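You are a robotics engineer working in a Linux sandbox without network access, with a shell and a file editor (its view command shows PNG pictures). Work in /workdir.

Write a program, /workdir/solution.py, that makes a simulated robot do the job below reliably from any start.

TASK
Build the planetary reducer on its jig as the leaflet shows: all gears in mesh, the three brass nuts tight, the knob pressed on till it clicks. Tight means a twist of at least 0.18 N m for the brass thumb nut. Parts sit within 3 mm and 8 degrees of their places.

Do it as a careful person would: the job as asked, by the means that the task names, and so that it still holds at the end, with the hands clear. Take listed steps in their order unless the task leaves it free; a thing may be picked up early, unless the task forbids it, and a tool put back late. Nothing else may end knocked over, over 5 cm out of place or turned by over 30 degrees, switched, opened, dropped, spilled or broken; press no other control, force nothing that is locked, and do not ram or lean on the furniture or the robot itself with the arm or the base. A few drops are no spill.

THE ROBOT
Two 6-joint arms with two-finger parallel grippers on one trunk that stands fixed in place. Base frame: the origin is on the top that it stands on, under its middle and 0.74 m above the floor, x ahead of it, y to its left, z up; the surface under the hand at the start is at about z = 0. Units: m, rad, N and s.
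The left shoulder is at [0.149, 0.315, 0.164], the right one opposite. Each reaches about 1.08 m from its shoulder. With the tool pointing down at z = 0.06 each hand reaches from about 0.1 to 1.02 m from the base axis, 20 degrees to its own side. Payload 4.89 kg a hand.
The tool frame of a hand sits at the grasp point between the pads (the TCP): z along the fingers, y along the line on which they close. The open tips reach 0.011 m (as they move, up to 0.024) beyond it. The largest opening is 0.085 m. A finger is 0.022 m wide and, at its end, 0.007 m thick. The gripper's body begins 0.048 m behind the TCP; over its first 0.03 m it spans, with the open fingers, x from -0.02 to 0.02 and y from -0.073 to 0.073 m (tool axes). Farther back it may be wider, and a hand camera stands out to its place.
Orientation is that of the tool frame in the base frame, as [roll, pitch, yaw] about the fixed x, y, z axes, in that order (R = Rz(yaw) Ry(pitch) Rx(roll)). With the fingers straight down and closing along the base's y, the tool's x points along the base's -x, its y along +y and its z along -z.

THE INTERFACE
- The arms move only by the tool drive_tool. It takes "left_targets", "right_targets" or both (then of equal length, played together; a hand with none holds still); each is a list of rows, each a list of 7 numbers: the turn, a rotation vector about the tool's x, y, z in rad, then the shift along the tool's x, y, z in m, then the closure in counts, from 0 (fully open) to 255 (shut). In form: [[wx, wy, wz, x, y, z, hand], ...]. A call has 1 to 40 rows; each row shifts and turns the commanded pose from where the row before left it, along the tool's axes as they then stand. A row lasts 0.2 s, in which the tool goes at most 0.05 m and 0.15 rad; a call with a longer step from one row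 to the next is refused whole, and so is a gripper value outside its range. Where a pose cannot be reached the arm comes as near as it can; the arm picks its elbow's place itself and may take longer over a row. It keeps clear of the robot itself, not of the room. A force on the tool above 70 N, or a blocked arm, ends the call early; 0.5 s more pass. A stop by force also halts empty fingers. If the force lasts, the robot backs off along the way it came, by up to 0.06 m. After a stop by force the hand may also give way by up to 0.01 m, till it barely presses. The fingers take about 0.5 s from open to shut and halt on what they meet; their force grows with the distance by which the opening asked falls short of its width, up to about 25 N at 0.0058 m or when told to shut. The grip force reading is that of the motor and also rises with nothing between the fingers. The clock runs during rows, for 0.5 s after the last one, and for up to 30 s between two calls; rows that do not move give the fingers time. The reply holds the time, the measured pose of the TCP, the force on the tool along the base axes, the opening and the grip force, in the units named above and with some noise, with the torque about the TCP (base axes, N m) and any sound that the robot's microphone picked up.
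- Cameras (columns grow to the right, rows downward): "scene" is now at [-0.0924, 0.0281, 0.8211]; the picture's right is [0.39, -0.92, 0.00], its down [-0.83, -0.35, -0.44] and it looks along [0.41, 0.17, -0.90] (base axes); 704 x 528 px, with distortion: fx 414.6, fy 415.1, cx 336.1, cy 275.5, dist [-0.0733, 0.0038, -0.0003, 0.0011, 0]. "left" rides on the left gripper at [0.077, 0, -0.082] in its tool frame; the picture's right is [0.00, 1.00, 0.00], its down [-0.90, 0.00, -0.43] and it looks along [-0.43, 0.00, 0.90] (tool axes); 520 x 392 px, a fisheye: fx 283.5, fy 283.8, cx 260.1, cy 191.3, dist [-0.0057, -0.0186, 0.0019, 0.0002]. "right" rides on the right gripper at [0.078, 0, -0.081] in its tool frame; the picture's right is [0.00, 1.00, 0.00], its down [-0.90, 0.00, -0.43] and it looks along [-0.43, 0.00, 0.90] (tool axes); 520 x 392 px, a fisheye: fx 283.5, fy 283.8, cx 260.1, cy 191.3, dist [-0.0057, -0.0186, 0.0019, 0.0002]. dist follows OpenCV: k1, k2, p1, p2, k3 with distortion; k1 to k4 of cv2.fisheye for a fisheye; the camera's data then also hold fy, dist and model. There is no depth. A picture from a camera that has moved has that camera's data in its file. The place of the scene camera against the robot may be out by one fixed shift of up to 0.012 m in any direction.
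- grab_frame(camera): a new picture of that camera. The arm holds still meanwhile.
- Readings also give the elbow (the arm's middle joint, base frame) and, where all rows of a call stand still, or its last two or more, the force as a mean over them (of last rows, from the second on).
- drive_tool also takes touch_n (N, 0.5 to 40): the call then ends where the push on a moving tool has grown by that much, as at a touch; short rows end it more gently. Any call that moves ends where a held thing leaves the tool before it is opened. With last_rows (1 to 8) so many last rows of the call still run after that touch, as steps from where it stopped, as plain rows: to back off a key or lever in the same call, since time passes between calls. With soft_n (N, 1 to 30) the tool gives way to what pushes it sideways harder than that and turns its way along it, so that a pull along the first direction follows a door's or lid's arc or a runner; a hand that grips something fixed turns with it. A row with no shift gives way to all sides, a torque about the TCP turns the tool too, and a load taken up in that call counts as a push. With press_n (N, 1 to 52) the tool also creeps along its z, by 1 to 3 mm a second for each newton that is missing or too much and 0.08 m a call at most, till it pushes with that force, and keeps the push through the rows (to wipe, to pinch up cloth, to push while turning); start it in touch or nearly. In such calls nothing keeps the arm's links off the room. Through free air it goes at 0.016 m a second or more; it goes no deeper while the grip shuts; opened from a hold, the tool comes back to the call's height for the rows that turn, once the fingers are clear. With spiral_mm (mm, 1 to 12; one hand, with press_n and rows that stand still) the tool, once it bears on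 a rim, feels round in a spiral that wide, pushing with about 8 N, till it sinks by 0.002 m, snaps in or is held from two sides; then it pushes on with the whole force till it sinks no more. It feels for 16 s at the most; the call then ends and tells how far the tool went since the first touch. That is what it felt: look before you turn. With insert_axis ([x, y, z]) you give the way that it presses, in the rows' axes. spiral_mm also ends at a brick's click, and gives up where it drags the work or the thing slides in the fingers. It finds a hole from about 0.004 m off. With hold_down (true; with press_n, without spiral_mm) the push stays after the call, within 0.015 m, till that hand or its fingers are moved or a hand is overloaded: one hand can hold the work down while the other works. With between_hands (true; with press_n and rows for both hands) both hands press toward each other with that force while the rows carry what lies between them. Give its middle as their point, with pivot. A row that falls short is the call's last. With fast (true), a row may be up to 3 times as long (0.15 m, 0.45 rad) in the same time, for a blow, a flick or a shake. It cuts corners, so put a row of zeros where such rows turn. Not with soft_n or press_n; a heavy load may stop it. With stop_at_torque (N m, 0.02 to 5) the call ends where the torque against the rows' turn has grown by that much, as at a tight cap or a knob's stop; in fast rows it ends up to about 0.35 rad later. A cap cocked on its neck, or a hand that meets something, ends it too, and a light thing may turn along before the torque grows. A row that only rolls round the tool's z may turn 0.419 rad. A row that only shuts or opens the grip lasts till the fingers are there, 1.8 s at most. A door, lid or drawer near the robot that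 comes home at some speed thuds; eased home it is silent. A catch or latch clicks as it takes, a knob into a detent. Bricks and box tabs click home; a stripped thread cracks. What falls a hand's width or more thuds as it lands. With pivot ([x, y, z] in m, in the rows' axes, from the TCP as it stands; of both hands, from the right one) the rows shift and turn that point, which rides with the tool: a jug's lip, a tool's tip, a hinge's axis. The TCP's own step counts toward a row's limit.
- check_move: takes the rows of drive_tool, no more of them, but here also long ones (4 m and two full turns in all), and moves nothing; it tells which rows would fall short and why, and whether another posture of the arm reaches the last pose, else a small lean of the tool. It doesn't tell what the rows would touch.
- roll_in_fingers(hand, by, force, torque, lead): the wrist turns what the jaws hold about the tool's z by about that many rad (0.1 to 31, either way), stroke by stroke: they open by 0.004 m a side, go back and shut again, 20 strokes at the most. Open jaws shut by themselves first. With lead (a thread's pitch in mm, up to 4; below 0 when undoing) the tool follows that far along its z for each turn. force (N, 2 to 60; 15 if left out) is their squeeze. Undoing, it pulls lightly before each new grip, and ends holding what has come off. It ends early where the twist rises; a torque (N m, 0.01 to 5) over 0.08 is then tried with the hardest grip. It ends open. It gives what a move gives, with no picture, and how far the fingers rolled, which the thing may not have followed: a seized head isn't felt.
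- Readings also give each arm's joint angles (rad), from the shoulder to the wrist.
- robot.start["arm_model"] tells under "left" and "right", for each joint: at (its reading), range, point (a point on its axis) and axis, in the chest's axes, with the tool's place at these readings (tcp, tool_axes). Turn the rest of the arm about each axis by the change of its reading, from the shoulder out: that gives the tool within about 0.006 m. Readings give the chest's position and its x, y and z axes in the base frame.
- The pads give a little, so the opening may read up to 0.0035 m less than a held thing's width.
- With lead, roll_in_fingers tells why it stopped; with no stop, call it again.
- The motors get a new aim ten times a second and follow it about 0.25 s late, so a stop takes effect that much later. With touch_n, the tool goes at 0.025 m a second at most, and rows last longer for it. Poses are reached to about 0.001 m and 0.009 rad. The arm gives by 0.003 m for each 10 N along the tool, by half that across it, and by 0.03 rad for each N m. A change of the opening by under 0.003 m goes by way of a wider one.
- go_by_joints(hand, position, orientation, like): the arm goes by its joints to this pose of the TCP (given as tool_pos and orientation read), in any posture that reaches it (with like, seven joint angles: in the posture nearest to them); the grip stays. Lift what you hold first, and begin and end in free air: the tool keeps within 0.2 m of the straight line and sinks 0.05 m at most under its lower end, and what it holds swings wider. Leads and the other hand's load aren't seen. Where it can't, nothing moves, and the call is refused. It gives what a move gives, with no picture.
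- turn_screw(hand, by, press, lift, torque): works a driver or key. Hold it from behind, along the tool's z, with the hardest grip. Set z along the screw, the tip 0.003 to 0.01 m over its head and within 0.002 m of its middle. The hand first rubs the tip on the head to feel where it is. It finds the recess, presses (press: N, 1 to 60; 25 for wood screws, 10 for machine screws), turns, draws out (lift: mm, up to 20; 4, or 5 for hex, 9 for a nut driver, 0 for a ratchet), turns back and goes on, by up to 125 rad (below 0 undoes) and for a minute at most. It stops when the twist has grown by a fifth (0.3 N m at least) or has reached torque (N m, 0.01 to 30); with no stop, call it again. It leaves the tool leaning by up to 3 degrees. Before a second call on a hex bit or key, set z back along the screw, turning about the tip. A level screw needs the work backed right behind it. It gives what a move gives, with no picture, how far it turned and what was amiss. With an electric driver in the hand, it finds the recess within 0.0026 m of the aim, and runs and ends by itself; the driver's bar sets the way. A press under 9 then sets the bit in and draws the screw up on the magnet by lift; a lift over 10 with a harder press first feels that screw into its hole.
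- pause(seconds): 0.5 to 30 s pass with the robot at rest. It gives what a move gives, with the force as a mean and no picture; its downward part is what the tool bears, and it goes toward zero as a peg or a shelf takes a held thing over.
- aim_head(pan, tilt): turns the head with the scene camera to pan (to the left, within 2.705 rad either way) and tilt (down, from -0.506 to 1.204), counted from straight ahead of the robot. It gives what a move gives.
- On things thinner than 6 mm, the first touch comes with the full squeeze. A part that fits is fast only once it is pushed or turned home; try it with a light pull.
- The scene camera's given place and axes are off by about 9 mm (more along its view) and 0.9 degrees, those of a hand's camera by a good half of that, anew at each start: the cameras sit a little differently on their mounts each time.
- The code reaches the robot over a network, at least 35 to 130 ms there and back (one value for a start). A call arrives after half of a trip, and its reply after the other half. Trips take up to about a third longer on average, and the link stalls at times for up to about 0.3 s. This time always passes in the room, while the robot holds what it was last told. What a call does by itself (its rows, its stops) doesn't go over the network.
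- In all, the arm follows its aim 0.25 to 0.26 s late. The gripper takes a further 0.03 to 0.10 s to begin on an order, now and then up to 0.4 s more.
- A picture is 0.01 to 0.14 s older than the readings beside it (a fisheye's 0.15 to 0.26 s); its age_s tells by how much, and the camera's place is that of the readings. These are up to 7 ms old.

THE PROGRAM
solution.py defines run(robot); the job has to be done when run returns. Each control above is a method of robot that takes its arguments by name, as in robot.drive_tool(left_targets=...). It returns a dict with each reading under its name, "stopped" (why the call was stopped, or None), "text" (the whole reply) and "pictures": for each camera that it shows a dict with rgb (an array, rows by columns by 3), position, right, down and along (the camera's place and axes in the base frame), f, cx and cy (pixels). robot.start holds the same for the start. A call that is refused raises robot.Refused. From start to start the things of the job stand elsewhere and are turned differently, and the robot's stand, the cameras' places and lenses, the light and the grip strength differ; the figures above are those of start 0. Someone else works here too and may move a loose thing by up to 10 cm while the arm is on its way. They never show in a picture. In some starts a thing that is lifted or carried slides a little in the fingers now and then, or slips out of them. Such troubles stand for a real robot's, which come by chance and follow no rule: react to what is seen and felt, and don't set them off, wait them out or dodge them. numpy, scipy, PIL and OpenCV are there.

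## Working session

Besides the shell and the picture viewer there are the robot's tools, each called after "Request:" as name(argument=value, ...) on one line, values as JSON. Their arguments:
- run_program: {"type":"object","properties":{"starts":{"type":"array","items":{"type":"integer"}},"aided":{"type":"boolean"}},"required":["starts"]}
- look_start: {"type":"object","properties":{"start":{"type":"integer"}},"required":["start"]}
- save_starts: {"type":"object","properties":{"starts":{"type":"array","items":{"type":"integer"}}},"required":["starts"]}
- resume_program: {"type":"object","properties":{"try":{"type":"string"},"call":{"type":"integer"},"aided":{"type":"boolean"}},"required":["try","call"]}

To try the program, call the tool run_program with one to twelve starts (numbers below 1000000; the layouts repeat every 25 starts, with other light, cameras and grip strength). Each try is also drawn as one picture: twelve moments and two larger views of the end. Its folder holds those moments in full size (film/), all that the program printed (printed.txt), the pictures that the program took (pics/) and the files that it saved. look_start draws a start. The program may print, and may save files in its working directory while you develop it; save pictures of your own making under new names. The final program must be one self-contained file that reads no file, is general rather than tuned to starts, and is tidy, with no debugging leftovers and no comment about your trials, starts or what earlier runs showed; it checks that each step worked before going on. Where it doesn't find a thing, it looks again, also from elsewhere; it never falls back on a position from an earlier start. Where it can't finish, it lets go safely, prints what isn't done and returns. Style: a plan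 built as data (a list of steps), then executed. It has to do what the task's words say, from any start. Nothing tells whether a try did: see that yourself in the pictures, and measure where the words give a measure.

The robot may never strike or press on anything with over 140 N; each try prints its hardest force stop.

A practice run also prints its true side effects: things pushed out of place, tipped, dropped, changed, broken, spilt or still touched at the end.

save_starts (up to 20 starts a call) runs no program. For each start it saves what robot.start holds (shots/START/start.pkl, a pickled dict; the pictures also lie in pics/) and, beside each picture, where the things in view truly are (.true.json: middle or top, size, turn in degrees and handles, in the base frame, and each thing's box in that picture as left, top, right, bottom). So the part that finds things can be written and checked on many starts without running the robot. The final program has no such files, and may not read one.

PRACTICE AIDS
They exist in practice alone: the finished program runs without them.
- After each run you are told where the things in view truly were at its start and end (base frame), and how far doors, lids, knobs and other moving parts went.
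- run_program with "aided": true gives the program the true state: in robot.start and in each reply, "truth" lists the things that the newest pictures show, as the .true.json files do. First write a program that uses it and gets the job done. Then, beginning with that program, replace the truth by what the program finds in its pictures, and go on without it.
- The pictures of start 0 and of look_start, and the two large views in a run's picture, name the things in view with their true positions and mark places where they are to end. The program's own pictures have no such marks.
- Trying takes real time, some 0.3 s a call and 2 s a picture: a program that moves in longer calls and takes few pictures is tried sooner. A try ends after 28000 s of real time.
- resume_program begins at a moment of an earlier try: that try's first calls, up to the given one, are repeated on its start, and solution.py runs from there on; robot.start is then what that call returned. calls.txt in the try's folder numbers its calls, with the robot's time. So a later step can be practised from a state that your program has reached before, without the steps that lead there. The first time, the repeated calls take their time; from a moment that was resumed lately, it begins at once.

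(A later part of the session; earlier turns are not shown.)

```bash
cd /workdir; grep "#" runs/037_start38/log.txt | grep -v "check [0-9]\|examine\|checkpoint\|candidate\|hold merit\|winding" | sed -n '/STEP 3/,/STEP 4/p;/STEP 8/,/STEP 9/p;/STEP 12/,$p' | sed 's/  */ /g' | cut -c1-130 | head -120
```

```text
 # STEP 3 ring
 # relay left 0.01 0. 0.01
 # grip ring 0.01 [ 0.28 -38.8 33.64] [ 0. -38.6 33.3]
 # in hand 0.79 0.87 True [-0.3781 0.0109 -0.3149] [ 0.4018 -0.1096 -0.45 ]
 # in hand 0.87 0.88 True [-0.1878 -0.2856 0.2077] [-0.0226 -0.1681 0.1019]
 # grip ring 0.01 [ 0.2 -38.67 33.04] [ 0. -38.6 33.3]
 # in hand 0.72 0.81 True [-0.5176 -0.5301 -0.1873] [ 0.3063 -0.1967 0.0181]
 # in hand 0.78 0.77 True [0.1891 0.1447 0.1088] [-0.1214 0.0066 0.0157]
 # aimed [-0.76 -0.11 55.56] 0.07
 # pressed 31. [0.3 0.4 3.1]
 # in [-0.0067 0.5829 0.0018] 0.36
 # STEP 4 planet
 # STEP 8 ring
 # relay left 0.01 0. 0.01
 # grip ring 0.01 [ 0.75 -38.6 32.94] [ 0. -38.6 33.3]
 # in hand 0.79 0.88 True [-0.2639 -0.0167 -0.0993] [ 0.2195 -0.3197 -0.0481]
 # in hand 0.85 0.85 True [-0.69 -0.06 4.17] [-0.7463 -0.5683 -0.1364]
 # grip ring 0.01 [ 0.16 38.39 32.96] [ 0. 38.6 33.3]
 # in hand 0.83 0.86 True [-0.1375 -0.0712 0.2298] [-0.1886 -0.2699 0.2198]
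 # in hand 0.72 0.74 True [-0.1929 0.1148 -0.2668] [-0.1449 -0.0248 0.1472]
 # aimed [ 0.55 -0.18 37.33] 0.29
 # pressed 49.83 [ 0. -1.5 3.8]
 # in [-0.3191 -0.36 -0.1657] 0.23
 # STEP 9 planet
 # STEP 12 sun
 # review planet 0.92 [-0.0416 -0.0249 -0.0073] -0.09
 # carrier rolled -0.04
 # review planet 0.85 [0.79 1.1 0.04] -5.97
 # review planet 0.91 [0.6931 0.7196 0.04 ] 4.84
 # review planet 0.92 [-0.0416 -0.0249 -0.0073] -0.09
 # sun seat [ 1.32 0.28 56.2 ] [-12.13 -12. ]
 # grip sun 0.01 [ 0.33 -0.96 38.5 ] [ 0. 0. 38.79]
 # in hand 0.74 0.74 True [-0.4174 -0.3025 0.0372] [-0.0095 -0.0839 0.2607]
 # in hand 0.66 0.65 True [0.5811 0.2129 0.0459] [-0.0298 -0.0783 0.642 ]
 # aimed [-0.07 -0.07 13.82] -0.
 # pressed 55.62 [ 0.4 -1.2 3.1]
 # in [-0.1379 0.0811 -0.5801] -0.
 # STEP 13 cover
 # grip cover 0.02 [-56.36 0.43 24.82] [-56. 0. 24.99]
 # in hand 0.65 0.65 True [-0.366 -0.0037 0.1502] [-0.07 1.19 0.26]
 # in hand 0.61 0.58 True [-11.78 -0.67 8.73] [-0.96 -1.75 1.05]
 # TROUBLE the cover has slid in the fingers 
 # in hand 0.56 0.53 False [-10.51 -0.36 8.3 ] [-0.71 -3.42 -5.08]
 # grip cover 0.02 [-56.24 0.54 24.49] [-56. 0. 24.99]
 # in hand 0.66 0.66 True [-0.2301 -0.0726 0.2045] [-0.0011 0.7902 0.2227]
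 # TROUBLE the part slipped out of the fingers 
 # astray [0.355 0.1466 0.126 ] [([0.355, 0.144], 1.0)]
 # located cover [0.3553, 0.1443, 0.0] 0.04 0.06 0.79 [ 0.3554 0.1438 -0.0001] [-0. -0. 1.]
 # grip cover 0.02 [-55.65 -0.59 24.12] [-56. 0. 24.99]
 # in hand 0.6 0.56 False [-1.71 0.2 1.54] [-0.234 0.587 -0.5673]
 # in hand 0.62 0.61 True [-3.67 -0.65 3.73] [-0.91 -0.47 0.64]
 # grip cover 0.02 [-55.58 0.31 25. ] [-56. 0. 24.99]
 # in hand 0.63 0.65 True [-1. 0.42 0.06] [ 0.0158 0.1871 -0.8342]
 # in hand 0.68 0.56 True [-5.43 -0.17 3.63] [-0.0632 0.7116 0.2622]
 # aimed [ 0.28 0.03 22.23] 0.09
 # pressed 82.8 [ 0.2 -1.6 2.1]
 # in hand 0.64 0.71 True [-0.7185 0.096 0.0054] [-0.0056 0.1791 -0.0041]
 # felt -1 0 0 82.6 [ 0.2 -0.6 1.2] [ 0.02 -0.02 -0.02]
 # felt 0 -1 0 82.7 [-0.2 0.4 1.2] [ 0.02 -0.01 -0.02]
 # felt 0 1 0 82.7 [-0.5 -0.7 1. ] [ 0.01 -0.05 0.03]
 # felt 1 0 0 82.7 [-0.3 0.3 -0.1] [ 0.01 0.02 -0.03]
 # felt -1 -1 0 82.7 [ 0.2 -0.7 -1. ] [ 0.03 0.01 -0.01]
 # felt -1 1 0 82.8 [0. 0.3 0.3] [-0.01 0.02 -0.01]
 # felt 1 -1 0 82.7 [-1. 0.9 2.1] [ 0.03 -0.03 -0.01]
 # felt 1 1 0 82.8 [-0.2 0.2 -0.2] [ 0.02 0.01 -0.01]
 # felt -2 0 0 82.5 [-0.4 -1. 0.7] [ 0.03 -0.05 -0.01]
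 # felt 0 -2 0 82.8 [-0.1 0.8 -0.5] [0.04 0.01 0.03]
 # felt 0 2 0 82.9 [ 0.3 -0.2 1.1] [-0.01 0. 0. ]
 # felt 2 0 0 82.6 [-0.3 -0.3 0.6] [0.02 0. 0.04]
 # in hand 0.6 0.64 True [-0.445 -0.0236 0.0523] [0.0037 0.2088 0.3173]
 # aimed [ 0.01 0.47 22.4 ] -0.22
 # pressed 82.76 [-1. -0.4 -0.2]
 # in hand 0.71 0.73 True [ 0.3734 -0.0715 0.042 ] [-0.0148 0.1469 -0.3274]
 # felt -1 0 0 82.71 [ 0.2 -0.2 0.2] [ 0.03 -0.02 -0.02]
 # felt 0 -1 0 82.51 [-0.2 0.2 2.7] [ 0.01 -0.03 0.03]
 # felt 0 1 0 82.51 [-0.5 -0.8 2.1] [ 0.01 -0.01 0. ]
 # felt 1 0 0 82.61 [-0.6 0.1 3. ] [ 0.02 0. -0.01]
 # felt -1 -1 0 82.61 [ 0.3 -0.7 3.1] [ 0.01 0. -0.02]
 # felt -1 1 0 82.71 [-0.9 -0.4 0.3] [ 0.01 -0.01 -0.01]
 # felt 1 -1 0 82.71 [-0.8 0. 0.8] [-0.01 -0.04 0.06]
 # felt 1 1 0 82.71 [-0.7 0. 0.6] [0.02 0.01 0. ]
 # felt -2 0 0 82.41 [-0.9 0.7 2.3] [-0.03 -0.04 -0.02]
 # felt 0 -2 0 82.51 [ 0. -0.3 2.4] [0.02 0.01 0.01]
 # felt 0 2 0 82.71 [ 0.4 -1.4 2.4] [-0.02 0. 0.02]
 # felt 2 0 0 82.71 [-0.3 1. 2.2] [0. 0.03 0.03]
 # TROUBLE the cover does not go in 
 # in hand 0.6 0.65 True [-0.6202 0.2067 -0.0346] [-0.0279 0.0267 -0.1466]
 # grip cover 0.02 [-56.6 0.11 24.93] [-56. 0. 24.99]
 # in hand 0.71 0.57 True [ 0.313 0.2434 -0.6985] [-0.56 2.25 0.65]
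 # in hand 0.69 0.56 True [-6.61 -0.25 4.58] [-0.148 -0.4771 -0.5752]
 # aimed [ 0.34 -0.31 22.44] 0.05
 # pressed 83.07 [-0.5 -0.2 1.7]
 # in hand 0.67 0.68 True [-0.7312 0.3506 0.0381] [ 0.007 0.2065 -0.0856]
 # felt -1 0 0 82.94 [ 0.2 -1.4 3. ] [ 0. -0.06 -0.04]
 # felt 0 -1 0 82.82 [-0.4 0.7 0.5] [ 0.03 -0.03 0.02]
 # felt 0 1 0 82.84 [-0.6 0.6 1.8] [ 0.02 -0.01 0.02]
 # felt 1 0 0 82.84 [-0.3 -1.1 2.8] [ 0.05 -0.02 0. ]
 # felt -1 -1 0 82.74 [-0.7 0. 2.4] [ 0.02 -0.02 0.01]
 # felt -1 1 0 82.92 [-0.3 -0.4 0.8] [-0.01 -0.02 0. ]
 # felt 1 -1 0 82.92 [0.1 0.9 0.6] [ 0.02 0.01 -0.02]
 # felt 1 1 0 83.02 [-0.1 -1. 2.3] [-0.03 0. -0.01]
 # felt -2 0 0 82.68 [0.7 1. 2.9] [ 0.01 0. -0.03]
 # felt 0 -2 0 83.04 [-0.1 -0.9 2.3] [ 0.02 0.02 -0.01]
 # felt 0 2 0 82.92 [0.2 0.2 1.1] [-0.01 0.02 -0.02]
 # felt 2 0 0 82.72 [-0.9 -0.6 0.4] [0. 0. 0.04]
 # in hand 0.65 0.61 True [ 1.97 -0.3 -2.26] [ 0.29 1.45 -0.05]
 # aimed [ 0.25 -0.13 21.93] 0.17
 # pressed 86.89 [-0.1 -0.4 2.8]
 # in hand 0.66 0.67 True [ 0.98 -0. -0.01] [ 0.0058 -0.0669 -0.165 ]
 # felt -1 0 0 86.85 [1.1 0. 1.9] [-0.03 -0.03 -0.03]
 # felt 0 -1 0 86.89 [-1.3 0.2 0. ] [ 0.01 0. -0.04]
 # felt 0 1 0 86.89 [-0.9 -0.3 2.6] [0. 0.01 0.01]
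 # felt 1 0 0 86.89 [-0.7 -0.2 0.9] [-0.03 0. -0.03]
 # felt -1 -1 0 86.69 [ 0.9 -0.8 -0.7] [-0.03 -0.02 0.02]
 # felt -1 1 0 86.89 [-0.8 -0.2 0.5] [-0.04 0.03 0.02]
 # felt 1 -1 0 86.79 [ 0. -0.1 0.4] [-0.01 0.02 -0.01]
 # felt 1 1 0 86.15 [-0.1 1.5 0.9] [0.02 0.01 0.04]
 # felt -2 0 0 86.75 [0.4 0.4 4. ] [0.02 0. 0.01]
 # felt 0 -2 0 86.56 [ 0. -0.9 0.9] [-0.02 0.03 -0.01]
 # felt 0 2 0 86.75 [1.5 1.3 0.8] [-0.02 -0.05 0. ]
```

```bash
cd /workdir; dev/lg 037_start39 'STEP 5' 48 170 | sed 's/F\[.*w0/w0/'
```

```text
 # STEP 5 planet
 # winding
 # winding
277 t680.0 {39} p[310.4 -384.6 671.8] o[0.3 157.0] w0.0361 
278 t684.5 {left: 19} p[38.7 681.5 669.6] o[-0.8 -53.9] w0.0215 
279 t693.2 {40} p[146.4 322.0 138.5] o[17.2 -90.1] w0.0361 
 # examine planet 1. [0.1502 0.3579 0. ] {'planet': 0.97} [0.1512 0.3581 0. ] [-10.67 0. ]
 # hold merit 0.
 # relay right 0.01 14.32 0.03
281 t697.9 {1} p[146.5 322.0 138.5] o[17.2 -90.1] w0.0361 
282 t705.8 {36} p[312.2 -383.5 673.5] o[0.5 156.9] w0.0361 
283 t710.5 {left: 19} p[247.7 247.6 673.9] o[0.2 168.6] w0.0215 
 # check 284 right 'every row is in reach'
285 t719.5 {40} p[165.5 350.7 73.4] o[14.1 -25.5] w0.0361 
286 t720.6 {2} p[165.5 350.7 73.3] o[14.1 -25.6] w0.0361 
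 # examine planet 1. [0.1512 0.3581 0. ] {'planet': 0.81} [0.1513 0.358 0. ] [-10.89 0. ]
 # check 288 right 'right hand would fall short: row 2 (row 2: the arm would meet the other arm; short by 0.025 m and 0.0 rad; no clear posture reaches the last pose from
 # TROUBLE the right arm would come too near to the robot 
289 t724.2 {6} p[183.6 343.3 139.1] o[16.8 -22.5] w0.0361 
 # examine planet 1. [0.1513 0.358 0. ] {'planet': 0.94} [0.1515 0.3583 0. ] [-10.76 0. ]
 # hold merit 0.
 # relay right 0.01 28.65 0.03
291 t738.3 {1} p[183.6 343.3 139.0] o[16.8 -22.5] w0.0361 
292 t740.2 {6} p[180.0 344.5 66.8] o[28.5 -26.1] w0.0361 
 # examine planet 1. [0.1515 0.3583 0. ] {'planet': 0.73} [0.1513 0.3581 0. ] [-10.76 0. ]
 # check 294 right 'every row is in reach'
295 t743.5 {11 t6 S} p[163.2 351.2 33.2] o[28.5 -26.1] w0.0361 
296 t744.8 {3 t4 S} p[160.5 353.6 28.4] o[28.5 -26.0] w0.0361 
297 t745.8 {1} p[160.6 353.6 28.5] o[28.5 -26.0] w0.0265 
 # grip planet 0.03 [ 4.6 0.4 29.94] [ 4.55 -0. 29.19]
298 t747.3 {4 S} p[160.4 353.5 58.3] o[28.5 -26.0] w0.0265 
299 t748.4 {2} p[160.4 353.6 58.2] o[28.5 -26.0] w0.0265 
 # in hand 0.61 0.61 True [-0.0247 0.3337 0.0538] [ 0.0875 -0.0787 0.1029]
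 # check 301 right "right hand would fall short: row 1, 2 (row 1: the arm would meet the robot's body; short by 0.003 m and 0.0 rad; another posture of the arm reaches th
 # check 302 right "right hand would fall short: row 1, 2 (row 1: the arm would meet the robot's body; short by 0.003 m and 0.0 rad; another posture of the arm reaches th
 # check 303 right "right hand would fall short: row 1, 2 (row 1: the arm would meet the robot's body; short by 0.003 m and 0.0 rad; another posture of the arm reaches th
 # check 304 right "right hand would fall short: row 1, 2 (row 1: the arm would meet the robot's body; short by 0.003 m and 0.0 rad; another posture of the arm reaches th
 # TROUBLE there is no free spot for the planet 
 # check 305 right "right hand would fall short: row 1, 2 (row 1: the arm would meet the robot's body; short by 0.003 m and 0.0 rad; another posture of the arm reaches th
 # check 306 right "right hand would fall short: row 1, 2 (row 1: the arm would meet the robot's body; short by 0.003 m and 0.0 rad; another posture of the arm reaches th
 # check 307 right "right hand would fall short: row 1, 2 (row 1: the arm would meet the robot's body; short by 0.003 m and 0.0 rad; another posture of the arm reaches th
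 # check 308 right "right hand would fall short: row 1, 2 (row 1: the arm would meet the robot's body; short by 0.003 m and 0.0 rad; another posture of the arm reaches th
 # TROUBLE there is no free spot for the planet 
 # check 309 right "right hand would fall short: row 1, 2 (row 1: the arm would meet the robot's body; short by 0.003 m and 0.0 rad; another posture of the arm reaches th
 # check 310 right "right hand would fall short: row 1, 2 (row 1: the arm would meet the robot's body; short by 0.003 m and 0.0 rad; another posture of the arm reaches th
 # check 311 right "right hand would fall short: row 1, 2 (row 1: the arm would meet the robot's body; short by 0.003 m and 0.0 rad; another posture of the arm reaches th
 # check 312 right "right hand would fall short: row 1, 2 (row 1: the arm would meet the robot's body; short by 0.003 m and 0.0 rad; another posture of the arm reaches th
 # TROUBLE there is no free spot for the planet 
```

View /workdir/runs/037_start38/film.png

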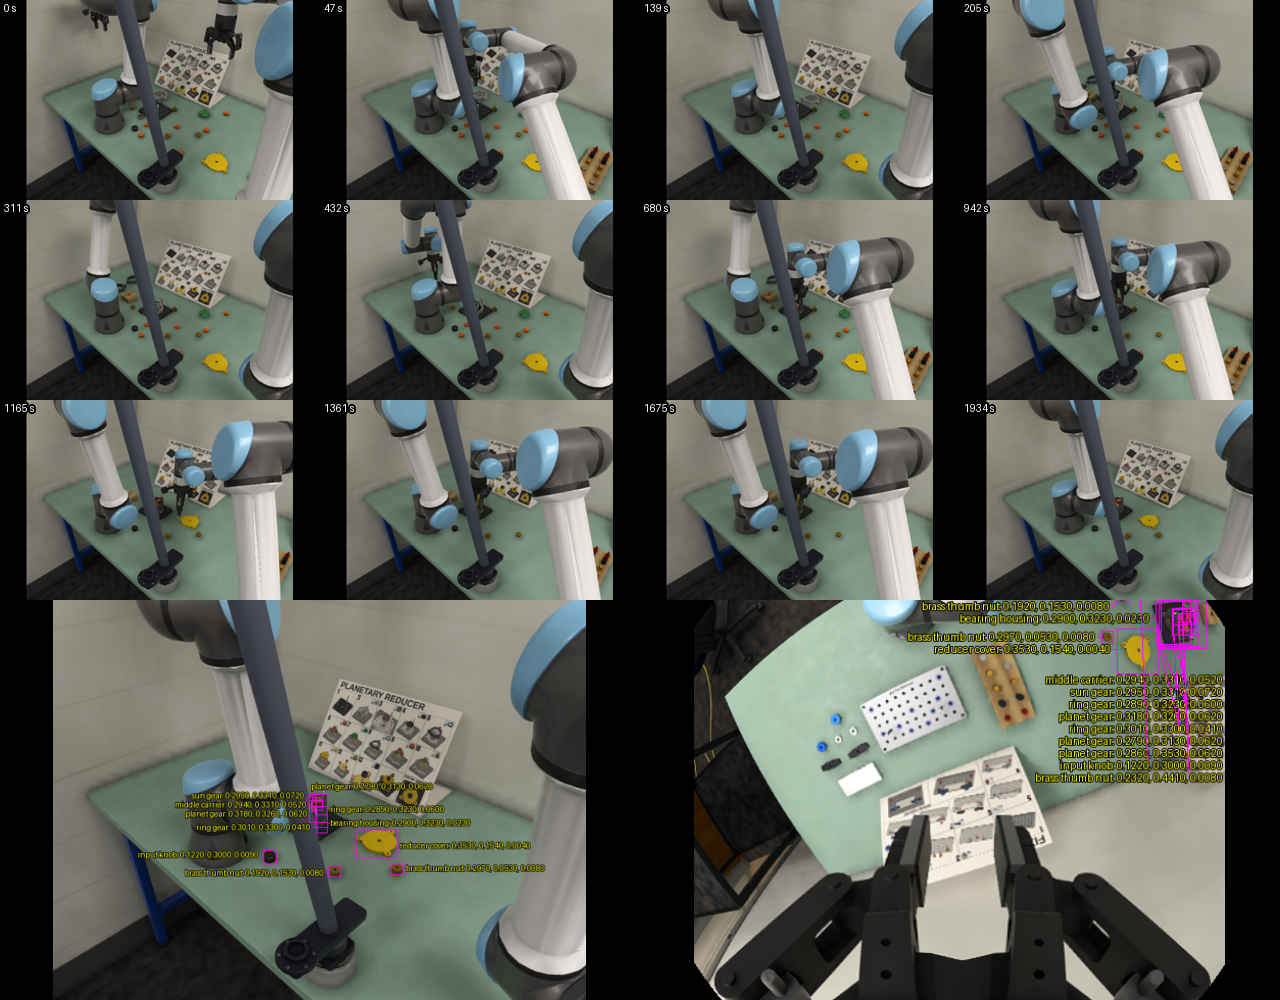

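```bash
cd /workdir; cat dev/src/5_arm.py
```

```text
# ---------------------------------------------------------------- moving an arm

ROBOT_GAP, TRAVEL_GAP = 0.003, 0.014  # the least gaps to the robot at a grasp, and to anything on the way
GUARD = 0.024  # the robot's own guard keeps this much room round a link
NOTCH = 0.001  # the arm comes to rest only at whole steps of this
GIVE = 0.0003  # m for each N along the tool
STEADY = {"soft_n": 20}  # yielding rows keep to their line more closely than plain ones
# The least gaps on the way (to the robot, to things, over the bench), and how steeply they open out from its ends.
ON_THE_WAY, OPENING_OUT = np.array([TRAVEL_GAP, TRAVEL_GAP, Bench.LOW_THING]), np.array([0.04, 0.4, 0.4])
Room = namedtuple("Room", "own around parked")
PARKED = [np.array([[pan, -0.2, 0.75, 0.55, TAU / 4, 0.0]]) for pan in (-0.4, 0.2, -1.0, -1.6, -2.2, -2.8)]


class Arm:
    """One arm: aim is the commanded pose of its TCP, at the measured one."""

    def __init__(self, robot, name):
        self.robot, self.name = robot, name
        self.chain = Chain(robot.start["arm_model"][name])
        self.other = self.bench = None
        self.mount, self.bias = np.zeros(6), np.zeros(3)
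        self.opening = OPEN
        self.cargo, self.clicked = np.zeros((0, 4)), False
        self.read(robot.start)
        self.aim = self.at

    def read(self, reply):
        def value(key):
            return np.array(reply[f"{self.name}_{key}"], float)

        self.at = Pose(value("tool_pos") + self.bias, Rotation.from_euler("xyz", value("orientation")).as_matrix())
        self.q = np.delete(value("joint angles"), 2)[None]
        self.force, self.torque = value("wrist_force"), value("wrist_torque")
        self.width = float(value("grip_width"))
        self.listen(reply)

    def listen(self, reply):
        self.said = reply["text"]
        sounds = self.said.partition("heard")[2].partition("\n")[0]
        self.clicked |= "snap" in sounds or "click" in sounds

    def balls(self, q=None):
        return np.concatenate(self.chain.balls(self.q if q is None else q, self.width), 1)[0]

    def rows(self, poses):
        closure = float(np.clip(255 * (1 - self.opening / OPEN), 0, 255))
        steps = [before.inverse() @ after for before, after in zip([self.aim] + poses, poses)]
        return [[*Rotation.from_matrix(s.R).as_rotvec().tolist(), *s.p.tolist(), closure] for s in steps]

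    def play(self, poses, **options):
        """Drives through the poses, one a row; tells whether a touch or a twist ended it."""
        while poses:
            batch, poses = poses[:40], poses[40:]
            try:
                reply = self.robot.drive_tool(**{f"{self.name}_targets": self.rows(batch)}, **options)
            except self.robot.Refused as refusal:
                raise Blocked(f"a move was refused: {refusal}") from refusal
            self.read(reply)
            stop = reply["stopped"]
            self.aim, short = batch[-1], norm(self.at.p - batch[-1].p) > 0.012
            if stop or options or short:
                self.take_bearings()
            if stop and "left the tool" in stop and len(self.cargo):
                raise Slipped("the part slipped out of the fingers")
            if stop and "left the tool" in stop and options:  # bare fingertips came off what they pressed on
                poses = line(self.aim, batch[-1], 0.004) + poses
                continue
            if stop and "as much as was asked" not in stop:
                self.aim = self.at
                raise Blocked(stop)
            if stop:
                return True
            if short and not options or "would meet" in self.said:
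                raise Blocked("the arm fell short of its aim")
        return False

    def take_bearings(self):
        """Counts on from the measured place; the commanded axes stay while they agree with the measured."""
        turn = Rotation.from_matrix(self.aim.R.T @ self.at.R).magnitude()
        self.aim = Pose(self.at.p, self.aim.R if turn < 0.012 else self.at.R)

    def move(self, *goals, step=0.03, rest=0, **options):
        """Straight from goal to goal; rest adds rows that stand still."""
        poses = []
        for goal in goals:
            poses += line(poses[-1] if poses else self.aim, goal, step)
        return self.play(poses + poses[-1:] * rest, **options)

    def rest(self, rows=2, **options):
        return self.play([self.aim] * rows, **options)

    def settle(self, goal, point=np.zeros(3), touch=6, within=0.62 * NOTCH):
        """Closes in on the goal by the readings, till this point of the tool is where the goal puts it.

        Tells whether it got there without a touch.
        """
        self.take_bearings()
        off = goal.apply(point) - goal.R @ point - self.at.p
        for _ in range(3):
            end = Pose(self.at.p + np.round(off / NOTCH) * NOTCH, goal.R)
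            if self.move(end, step=0.004, rest=1, touch_n=touch, **STEADY):
                return False
            off = goal.apply(point) - self.at.apply(point)
            if np.abs(off).max() < within:
                break
        return norm(off) < 0.003

    def press(self, force, floor):
        """Creeps along the fingers with this force till the TCP stops or is down to the floor."""
        for _ in range(12):
            before = self.at.p[2]
            self.rest(int(np.clip((before - floor) / (0.0004 * force), 3, 20)), press_n=force)
            if self.at.p[2] < floor or self.at.p[2] > before - 0.0004:
                return

    def set_opening(self, width):
        self.opening = width
        self.rest(1)

    def rise(self, by, **options):
        self.take_bearings()
        return self.move(self.aim.shifted(by * UP), step=0.008, **STEADY, **options)

    def look(self):
        reply = self.robot.grab_frame(camera=self.name)
        self.listen(reply)
        balls = np.vstack([self.balls(), self.other.balls(), MAST])
        return View(reply["pictures"][self.name], self.mount, self.at, balls)

    def agree_with(self, views):
        """Finds the level shift between the tool's readings and the camera's place, from views of several yaws."""
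        rows = np.vstack([np.hstack([view.tool.R, np.eye(3)[:, :2]]) for view in views] + [0.05 * np.eye(5)[3:]])
        offsets = np.concatenate([view.given.p - view.tool.p for view in views] + [np.zeros(2)])
        shift = np.append(np.linalg.lstsq(rows, offsets, rcond=None)[0][3:], 0)
        self.bias, self.at, self.aim = self.bias + shift, self.at.shifted(shift), self.aim.shifted(shift)

    def viewpoint(self, target, yaw, lean, distance, below_middle=0.0):
        """The pose from which the camera sees the target at this distance."""
        axes = pointing_down(yaw, lean)
        pitch = CAMERA_PITCH + below_middle
        sight = np.array([-np.sin(pitch), 0, np.cos(pitch)])
        return Pose(target - axes @ (distance * sight + CAMERA_IN_TOOL), axes)

    def gaps(self, q, width=None, other_q=None, ignore=None):
        """For each row of q, the least gaps to the robot itself, to the things around and over the bench."""
        other_q = self.other.q if other_q is None else other_q
        inner, outer, wrist, hand = self.chain.balls(q, self.width if width is None else width)
        cargo = self.chain.carried(q, self.cargo[:len(self.cargo) * (ignore is None)])
        moving = np.concatenate([inner[:, 8:], outer, wrist, hand, cargo], 1)
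        guarded = np.concatenate([self.chain.carried(q, GUARDED_HAND), cargo - [0, 0, 0, 0.018]], 1)
        ahead = np.concatenate([outer[:, 14:], wrist, guarded], 1)
        links = np.concatenate([inner[:, 8:], outer[:, :14], ahead], 1)
        fences = np.vstack([self.other.chain.fence(other_q)[0], MAST_FENCE])
        own = [ball_gaps(ahead, self.chain.fence(q)), ball_gaps(links, fences), ball_gaps(moving, MAST) - 0.004,
               ball_gaps(guarded, outer[:, :14]) - GUARD, ball_gaps(links, self.other.balls(other_q)[17:]) - GUARD]
        return np.column_stack([np.hstack(own).min(1), self.bench.gaps(moving, ignore).min(1), headroom(moving)])

    def route(self, goal, other_q=None, winding=True):
        """The legs of a clear joint path to the goal, or None."""
        def clear_rows(path):
            q = (path[:-1, None] + np.diff(path, axis=0)[:, None] * np.array([[1], [2], [3]]) / 3).reshape(-1, 6)
            aside = norm((self.chain.forward(q)[0][:, None] - places)[..., :2])
            least = np.minimum(ON_THE_WAY, (at_ends + aside[..., None] * OPENING_OUT).min(1))
            clear = (self.gaps(q, other_q=other_q) > least).all(1) & self.chain.admits(q)
            return np.logical_and.accumulate(clear)[2::3].sum()

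        last = self.chain.inverse([goal], margin=0.02)
        if last is None:
            return None
        ends = np.vstack([self.q, last])
        places, at_ends = self.chain.forward(ends)[0], self.gaps(ends, other_q=other_q) - 0.003
        at_ends[1] = np.maximum(at_ends[1], 0)
        if not clear_rows(ends[[1, 1]]):
            return None
        legs = self.chain.plain_way(*ends, clear_rows)
        if winding and not legs: note("winding")  # DEV
        return self.chain.winding_way(*ends, clear_rows) if winding and not legs else legs

    def follow(self, legs, rest=0):
        """Drives along a route; the row that two legs share squares the corner between them."""
        if not legs:
            raise Blocked(f"the {self.name} arm has no clear way")
        q = np.vstack(legs)[1:]
        poses = self.chain.poses(q)
        if self.gaps(q)[:, 0].min() < 0.012:
            self.ask_guard(poses[::-1 - len(poses) // 40][::-1])
        self.play(poses + poses[-1:] * rest)

    def ask_guard(self, poses):
        """Makes sure that the robot's own guard lets the arm through these poses."""
        try:
            verdict = self.robot.check_move(**{f"{self.name}_targets": self.rows(poses)})["text"]
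        except self.robot.Refused:
            return
        if "would meet" in verdict:
            raise Blocked(f"the {self.name} arm would come too near to the robot")

    def parking_places(self):
        """Upright postures that are clear of the room; where it stands now comes first."""
        around = self.gaps(np.vstack(PARKED))[:, 1]
        return [self.q] + [q for q, gap in zip(PARKED, around) if gap > 0.03]

    def rooms(self, poses, width=None, ignore=None, least=0.0, enough=np.inf):
        """The gaps at these poses for each posture of the other arm that leaves room, the best first."""
        q, rooms = self.chain.inverse(poses), []
        for parked in self.other.parking_places() if q is not None else []:
            own, around, height = self.gaps(q, width, parked, ignore).min(0)
            if around < least or height < -0.002:
                break
            if own > ROBOT_GAP:
                rooms.append(Room(own, around, parked))
            if own > enough:
                break
        return sorted(rooms, key=lambda room: -round(min(room.own, 0.03) / 0.006))

    def room_for(self, poses, width=None, ignore=None, least=0.0):
        """The best Room at these poses, or None."""
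        return next(iter(self.rooms(poses, width, ignore, least, enough=0.03)), None)

    def park(self, q=PARKED[0]):
        if np.abs(q - self.q).max() > 0.05:
            self.follow(self.route(self.chain.poses(q)[0]))

    def can_see(self, pose, sights=np.zeros((0, 3))):
        """Whether there is room for the hand at this pose and the robot then leaves the sights in view."""
        room = self.room_for([pose], least=TRAVEL_GAP)
        if not room or room.own < TRAVEL_GAP:
            return False
        body = np.vstack([self.balls(self.chain.inverse([pose])), self.other.balls(room.parked), MAST])
        return np.sum(~in_sight(pose.apply(CAMERA_IN_TOOL), sights, body, 0.02)) <= 0.2 * len(sights)

    def look_from(self, pose):
        """A picture from this pose, or None if the arm cannot get there."""
        try:
            self.go(pose)
        except Blocked as trouble:
            note("no look", trouble)  # DEV
            return None
        return self.look()

    def go(self, goal, then=(), ignore=None):
        """Travels to the goal, with the other arm out of the way of it and of the poses to follow."""
        rooms = self.rooms([goal, *then], ignore=ignore, least=-1)
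        for room, winding in [(room, False) for room in rooms[:4]] + [(room, True) for room in rooms[:2]]:
            legs = self.route(goal, room.parked, winding)
            if not legs:
                continue
            try:
                self.other.park(room.parked)
            except Blocked:
                self.park()
                self.other.park(room.parked)
                legs = self.route(goal)
            self.follow(legs, rest=3)
            return
        raise Blocked(f"the {self.name} arm has no clear way to {np.round(goal.p, 3)}")
```

```bash
cd /workdir; cat dev/src/7_handle.py
```

```text
# ---------------------------------------------------------------- taking parts up

@dataclass
class Grip:
    """How a kind is held: between the heights tip and top, where it has this width.

    clear is the opening to come with.  The fingers' middle is radius from the part's axis,
    at one of the spots round it, with the tool turned from there by one of the yaws (both in degrees).
    """
    tip: float
    top: float
    width: float
    clear: float
    radius: float = 0.0
    spots: tuple = (0,)
    yaws: tuple = tuple(range(0, 120, 15))

    def poses(self, lean):
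        """In the part's frame, the tool's axes at the middle of the gripped side; lean is about the tool's y."""
        return [Pose(self.radius * heading(spot) + (self.tip + self.top) / 2 * UP, pointing_down(spot + yaw, lean))
                for third in THIRDS for spot in np.radians(self.spots) + third for yaw in np.radians(self.yaws)]

    def bite(self, lean, slide, depth):
        """How much of the gripped side is on the pads, with its middle slide from theirs and depth from their end."""
        along = np.linspace(-0.5, 0.5, 21) * (self.top - self.tip)
        on_pad = (np.abs(slide + along * np.sin(lean)) < 0.0105) & (depth + along * np.cos(lean) > 0.0012)
        return on_pad.mean() * (self.top - self.tip)


GRIPS = {
    "housing": Grip(0.007, 0.017, 0.0087, 0.019, 0.0397, (40, 60, 80), (-90, 90)),
    "ring": Grip(0.009, 0.019, 0.0109, 0.021, 0.0386, (45, 55, 65, 75), (-90, 90)),
    "cover": Grip(0.0008, 0.008, 0.0188, 0.030, 0.056, (0,), (0, 180)),
    "bearing": Grip(0.0065, 0.013, 0.032, 0.042),
    "output carrier": Grip(0.0222, 0.0272, 0.0584, 0.068),
    "middle carrier": Grip(0.014, 0.019, 0.0584, 0.068),
    "planet": Grip(0.007, 0.012, 0.026, 0.036, yaws=(15, 45, 75, 105)),
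    "sun": Grip(0.0145, 0.023, 0.010, 0.020),
    "nut": Grip(0.007, 0.0153, 0.0256, 0.036),
    "knob": Grip(0.004, 0.0155, 0.0298, 0.040),
}
# For moving a part that lies awkwardly: by an ear, by a pin, by the teeth or with less room.
SPARE_GRIPS = {
    "housing": Grip(0.0008, 0.010, 0.0188, 0.030, 0.056, (0,), (0, 180)),
    "ring": Grip(0.009, 0.019, 0.0188, 0.030, 0.056, (0,), (0, 180)),
    "bearing": Grip(0.0065, 0.013, 0.032, 0.038),
    "output carrier": Grip(0.0282, 0.037, 0.0078, 0.018, PIN_RADIUS, (0,), (-30, 0, 30, 150, 180, 210)),
    "middle carrier": Grip(0.020, 0.0288, 0.0078, 0.018, PIN_RADIUS, (0,), (-30, 0, 30, 150, 180, 210)),
    "planet": Grip(0.0065, 0.012, 0.026, 0.031, yaws=tuple(range(0, 120, 10))),
    "sun": Grip(0.004, 0.012, 0.026, 0.036),
}
Hold = namedtuple("Hold", "merit grip pose")
HOVER, LIFT = 0.045, 0.03
LEANS = [0.0] + [side * lean for lean in (0.25, 0.5, 0.8, 1.1, 1.4, 1.8, 2.25, 2.7) for side in (1, -1)]
IN_FINGERS = np.array([0.001, 0.001, 0.0002, 0.004, 0.004, 0.05])
SLID = np.array([0.0005, 0.0005, 0.001, 0.01, 0.01, 0.03])
ASKEW = np.array([0.004, 0.004, 0.004, 0.08, 0.08, 0.2])


def filled(shape, pose):
    """Balls that fill a shape at this pose."""
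    cells = np.unique(np.round(shape.rims[:, :3] / 0.008), axis=0) * 0.008
    return np.column_stack([pose.apply(cells), np.full(len(cells), 0.005)])


def backed(tool, by):
    """The tool pose drawn back along its fingers."""
    return tool.shifted(-by * tool.R[:, 2])


def fitted(part, grip, lean):
    """Yields the tool poses, in the part's frame, that keep the hand off the part and its floor, each with a cost.

    A slanting hand may slide aside, so that its fingertips' lower corners take the part.
    """
    deepest, lowest = 0.003 if lean else (grip.top - grip.tip) / 2, part.floor + 0.0003
    for side in grip.poses(lean):
        slope = (part.pose @ side).R[2]
        if abs(slope[1]) > 0.4 or slope[2] > -0.6:
            continue
        for slide in np.sign(slope[0]) * np.array([0, 0.004, 0.007, 0.0095] if abs(slope[0]) > 0.2 else [0]):
            for depth in np.arange(deepest, -0.001, -0.001):
                pose, bite = side @ Pose.level(slide, 0, depth - tip_reach(grip.width)), grip.bite(lean, slide, depth)
                if bite < 0.0025 or headroom(hand_at(part.pose @ pose, grip.width)) < lowest:
                    continue
                hand = hand_at(pose, grip.width + 0.003)
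                if not (lean or slide) or (SHAPES[part.kind].gaps(hand[:, :3]) > hand[:, 3] - 0.0005).all():
                    yield pose, 0.008 * abs(slope[1]) + 0.15 * abs(slide) + max(0.0, 0.0035 - bite)
                    break


def laid_down(kind, held, width):
    """The pose on the bench of a part so held: upright, or as nearly as the hand can lean.

    Where that would not even stand it on its edge, it stays upside down.
    """
    fingers = held.R[2]
    slant, toward = np.arccos(np.clip(-fingers[2], -1, 1)), np.arctan2(fingers[1], fingers[0])
    for tilt in [max(0.0, slant - most) for most in (1.15, 0.85, 0.7, 0.55, 0.25) if slant - most < 1.75]:
        pose = resting(SHAPES[kind], np.zeros(3), tipped(tilt, toward))
        if headroom(hand_at(pose @ held.inverse(), width)) > -0.003:
            return pose
    return resting(SHAPES[kind], np.zeros(3), tipped(np.pi if slant > 2.2 else slant, toward))


def roominess(room):
    return min(room.around, 0.008) + 0.25 * min(room.own, 0.016)


def nearest_alike(pose, period, other):
    """The pose turned about its own axis, by whole periods or freely, to be nearest to the other."""
    turn = (pose.inverse() @ other).yaw
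    return pose @ Pose.level(0, 0, 0, period * np.round(turn / period) if period else turn)


class Handler(Scout):
    """Takes parts up and sets them down.

    held is the pose of the part in the frame of the holder's tool.  astray is where a part left the
    fingers that is not yet accounted for.  failed lists the grasps tried since the last good one.
    """

    def __init__(self, robot):
        super().__init__(robot)
        self.kind = self.grip = self.held = self.holder = self.astray = None
        self.failed = []

    def holds(self, arm, part, grip, lean=0.0):
        """The holds by which the arm can take the part, the best first.

        After a failed grasp, those like it and those very near the robot count for less.
        """
        found, cramped = [], ROBOT_GAP + 0.006 * min(len(self.failed), 2)
        for pose, cost in fitted(part, grip, lean):
            grasp = part.pose @ pose
            room = arm.room_for([backed(grasp, HOVER), grasp, grasp.shifted(LIFT * UP)], grip.clear, part, -0.002)
            if room:
                turn = abs(wrap(grasp.yaw - arm.aim.yaw))
                failures = sum(norm(tried.p - grasp.p) < 0.01 and np.abs(tried.R - grasp.R).max() < 0.2
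                               for tried in self.failed)
                cost += 0.0005 * turn + 0.003 * failures + 0.012 * (room.own < cramped)
                found.append(Hold(roominess(room) - cost, grip, pose))
        return sorted(found, key=lambda hold: -hold.merit)

    def best_seat(self, arm, kind, held, seats):
        """Of seats that are alike to the part, the one with most room for the hand, as (merit, seat)."""
        found = [(-1, None)]
        for seat in seats:
            goal = seat @ held.inverse()
            poses = [goal.shifted((STUD_TOP + 0.03 - seat.p[2]) * UP), goal]
            room = arm.room_for(poses, GRIPS[kind].clear, self.bench.jig)
            if room:
                roll = abs(arm.chain.inverse(poses)[0, 5])
                found.append((roominess(room) - 0.0005 * roll, seat))
        return max(found, key=lambda option: option[0])

    def pick(self, arm, part, hold):
        """Takes the part by this hold, after a last look, and lifts it."""
        _, grip, hold = hold
        grasp = part.pose @ hold
        self.failed.append(grasp)
        arm.set_opening(grip.clear)
        arm.go(backed(grasp, HOVER), [grasp], part)
        if not self.examine(part, arm.look()):
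            raise Trouble(f"the {part.kind} has been moved")
        seen = nearest_alike(part.pose, SHAPES[part.kind].period, grasp @ hold.inverse())
        grasp = seen @ hold
        if not arm.room_for([grasp], grip.clear, part, -0.002):
            raise Trouble(f"the fingers have no room round the {part.kind}")
        arm.ask_guard([grasp, grasp.shifted(LIFT * UP)])
        over = SHAPES[part.kind].height - grip.tip + 0.002
        if arm.settle(backed(grasp, over), within=0.0015) and arm.settle(grasp, touch=4, within=0.0008):
            arm.set_opening(0)
        note("grip", part.kind, arm.width, (arm.at.inverse() @ seen).p * 1000, hold.inverse().p * 1000)  # DEV
        if arm.opening or abs(arm.width - grip.width + 0.0005) > 0.003:
            arm.set_opening(grip.clear)
            arm.settle(backed(grasp, HOVER), within=0.003)
            part.known = False
            raise Trouble(f"the fingers missed the {part.kind}")
        self.kind, self.grip, self.held, self.holder = part.kind, grip, arm.at.inverse() @ seen, arm
        self.held.p[1] = hold.inverse().p[1]
        arm.cargo = filled(SHAPES[part.kind], self.held)
        self.bench.take_away(part)
        self.failed, self.astray = [], None
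        self.draw_out(arm)
        arm.rest()
        return self.measure(arm)

    def measure(self, arm):
        """Looks how the part lies in the fingers; tells whether it is held well enough to be put in."""
        self.check_grip(arm)
        shape, view = SHAPES[self.kind], arm.look()
        expected = arm.at @ self.held
        found = fit([view], shape, expected, IN_FINGERS)
        slid = likeliest(fit([view], shape, expected.shifted(-drop * UP), SLID)
                         for drop in np.arange(-0.004, 0.013, 0.002))
        if slid.support > found.support + 0.15:
            found = slid
        known = found.support > 0.6
        if not known:
            turn = min(shape.period / 2, 0.2)
            starts = [search(view, shape, spins(shape, expected.shifted(-drop * UP), turn), 0.008)
                      for drop in (0, 0.004, 0.008)]
            found = likeliest([found] + [fit([view], shape, start, ASKEW) for start in starts])
            known = found.support > 0.6 and shape.radius > 0.025
        d = arm.at.inverse() @ found.pose; note("in hand", found.support, slid.support, known, (d.p - self.held.p) * 1000, np.degrees(Rotation.from_matrix(d.R @ self.held.R.T).as_rotvec()))  # DEV
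        if known:
            self.held = arm.at.inverse() @ found.pose
            arm.cargo = filled(shape, self.held)
        tips = self.held.inverse().apply(tip_reach(arm.width) * UP)
        return known and tips[2] < self.grip.top - 0.0025

    def let_go(self, arm):
        arm.set_opening(self.grip.clear)
        arm.cargo, self.held, self.holder = arm.cargo[:0], None, None

    def free_spots(self, arm):
        """Yields poses on the bare bench at which the arm can set its part down and the right arm take it up."""
        points = np.column_stack([GRID[::8, ::8].reshape(-1, 3), np.zeros(GRID[::8, ::8, 0].size)])
        free = np.minimum(self.bench.gaps(points), self.bench.foot_gap(points) - 0.09) - SHAPES[self.kind].radius
        reach = norm(points[:, :2] - self.right.chain.base[:2])
        cost = 0.1 * norm(points[:, :3] - arm.at.p) - np.minimum(free, 0.04)
        usable = np.flatnonzero((free > 0.008) & (reach > 0.35) & (reach < 0.85) & (points[:, 0] > 0.12))
        lying = laid_down(self.kind, self.held, self.grip.width)
        yaw = arm.at.yaw - (lying @ self.held.inverse()).yaw
        for point in points[sorted(usable, key=lambda index: cost[index])[:150]]:
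            for turn in sorted(np.arange(-6, 6) * TAU / 12, key=abs):
                spot = Pose.level(*point[:2], 0, yaw + turn) @ lying
                poses = [(spot @ self.held.inverse()).shifted(rise * UP) for rise in (2 * HOVER, 0.003)]
                room = arm.room_for(poses + [backed(poses[1], HOVER)], self.grip.clear, self.bench.jig, least=0.006)
                if room and room.own > TRAVEL_GAP:
                    standing = Part(self.kind, Pose.level(*point[:2], 0, spot.yaw))
                    if sum(hold.merit > 0.006 for hold in self.holds(self.right, standing, GRIPS[self.kind])) > 1:
                        yield spot
                    break

    def set_down(self, arm):
        """Stands the held part on a free spot."""
        for spot in islice(self.free_spots(arm), 0, 20, 5):
            goal = spot @ self.held.inverse()
            try:
                arm.go(goal.shifted(HOVER * UP), [goal.shifted(0.003 * UP)], self.bench.jig)
                break
            except Blocked:
                continue
        else:
            raise Trouble(f"there is no free spot for the {self.kind}")
        self.measure(arm)
        lying = resting(SHAPES[self.kind], Part(self.kind, spot).middle, goal.R @ self.held.R)
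        goal = lying @ self.held.inverse()
        if arm.settle(goal.shifted(0.005 * UP), touch=4, within=0.0015):
            arm.move(goal.shifted(-0.008 * UP), step=0.001, touch_n=2.5, **STEADY)
        self.let_go(arm)
        arm.move(backed(arm.aim, HOVER), step=0.008, **STEADY)
        self.astray = None
        self.bench.note(Part(self.kind, Pose.level(*spot.p[:2], 0)))
        self.bench.update()

    def empty_hands(self):
        """After a trouble: sets down what the hands hold, and notes where they lost or left a part."""
        for arm in (self.left, self.right):
            if arm is self.holder:
                try:
                    self.draw_out(arm)
                    self.set_down(arm)
                except (Slipped, Stuck):
                    self.astray = (arm.at @ self.held).p
                    self.let_go(arm)
            elif arm.opening == 0:
                arm.set_opening(arm.width + 0.01)

    def seek(self, kind):
        """The part that went astray, however it lies, or None."""
        bench = self.bench
        bench.sought = kind
        bench.parts = [part for part in bench.parts
                       if bench.jig_gap(part.middle) > 0 and not part.stray and part.stands]
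        self.tumbled |= {kind} - set(REVERSIBLE)
        before = [part.middle for part in bench.sure_parts()]
        for _ in range(2):
            self.look_round(self.astray)
            new = [part for part in bench.parts if kind in part.may_be and (part.stray or part.merit > SURE)
                   and all(norm(part.middle - place) > 0.012 for place in before)]
            note("astray", self.astray, [(np.round(part.middle[:2], 3).tolist(), round(part.merit, 2)) for part in new])  # DEV
            leads = sorted(new, key=lambda part: norm(part.middle - self.astray) - part.merit)[:2]
            if bench.jig_gap(self.astray) < 0.12:
                leads.insert(sum(part.merit > 0.6 for part in leads), None)
            for lead in leads:
                try:
                    found = self.search_at(lead, kind) if lead else self.search_jig(kind)
                except Blocked:
                    continue
                if found:
                    return found
        return self.search_out(kind, self.astray, 0.07)

    def retrieve(self, kind, part=None, tries=2):
        """Stands this part, or else the one that went astray, on the bench again; tells whether that worked."""
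        for _ in range(tries):
            try:
                self.empty_hands()
                if not part and self.astray is not None:
                    part = self.seek(kind)
                if part and not part.stands:
                    self.astray = part.middle
                    self.relay(part)
                self.astray = None
                return True
            except MISHAPS as trouble:
                print(f"{kind}: {trouble}")
                note("TROUBLE", trouble)  # DEV
                part = None
        return False

    def check_grip(self, arm):
        if arm.width < self.grip.width - 0.005:
            raise Slipped(f"the {self.kind} is no longer in the fingers")

    def draw_out(self, arm):
        """Lifts the held part straight up; over the jig, clear of the studs and stopping if it catches."""
        self.check_grip(arm)
        shape, part = SHAPES[self.kind], arm.at @ self.held
        bottom = part.p[2] + shape.underside(part.R)
        if self.bench.jig_gap(Part(self.kind, part).middle) > shape.radius:
            if bottom < LIFT / 2:
                arm.rise(LIFT)
            return
        rise = max(STUD_TOP, self.bench.stack_top) + 0.015 - bottom
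        if rise > 0 and arm.rise(rise, touch_n=14):
            raise Stuck(f"the {self.kind} is caught on the jig")

    def relay(self, part):
        """Moves a part that lies far off or awkwardly to a free spot, with whichever arm and lean can take it."""
        def worth(hold):
            tilt = laid_down(part.kind, hold.pose.inverse(), hold.grip.width).tilt
            return hold.merit - 0.004 * abs(lean) - 0.003 * tilt - 0.002 * (hold.grip is not GRIPS[part.kind])

        options, grips = [], [grips[part.kind] for grips in (GRIPS, SPARE_GRIPS) if part.kind in grips]
        for lean in LEANS:
            options += [(worth(hold), arm, hold) for grip in grips for arm in (self.right, self.left)
                        for hold in self.holds(arm, part, grip, lean)[:3]]
            if any(merit > 0.004 for merit, _, _ in options):
                break
        part.awkward = not options
        if not options:
            raise Trouble(f"neither hand can take the {part.kind}")
        merit, arm, hold = max(options, key=lambda option: option[0])
        note("relay", arm.name, merit, 180 - np.degrees(hold.pose.tilt), hold.grip.width)  # DEV
        self.pick(arm, part, hold)
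        self.set_down(arm)
```

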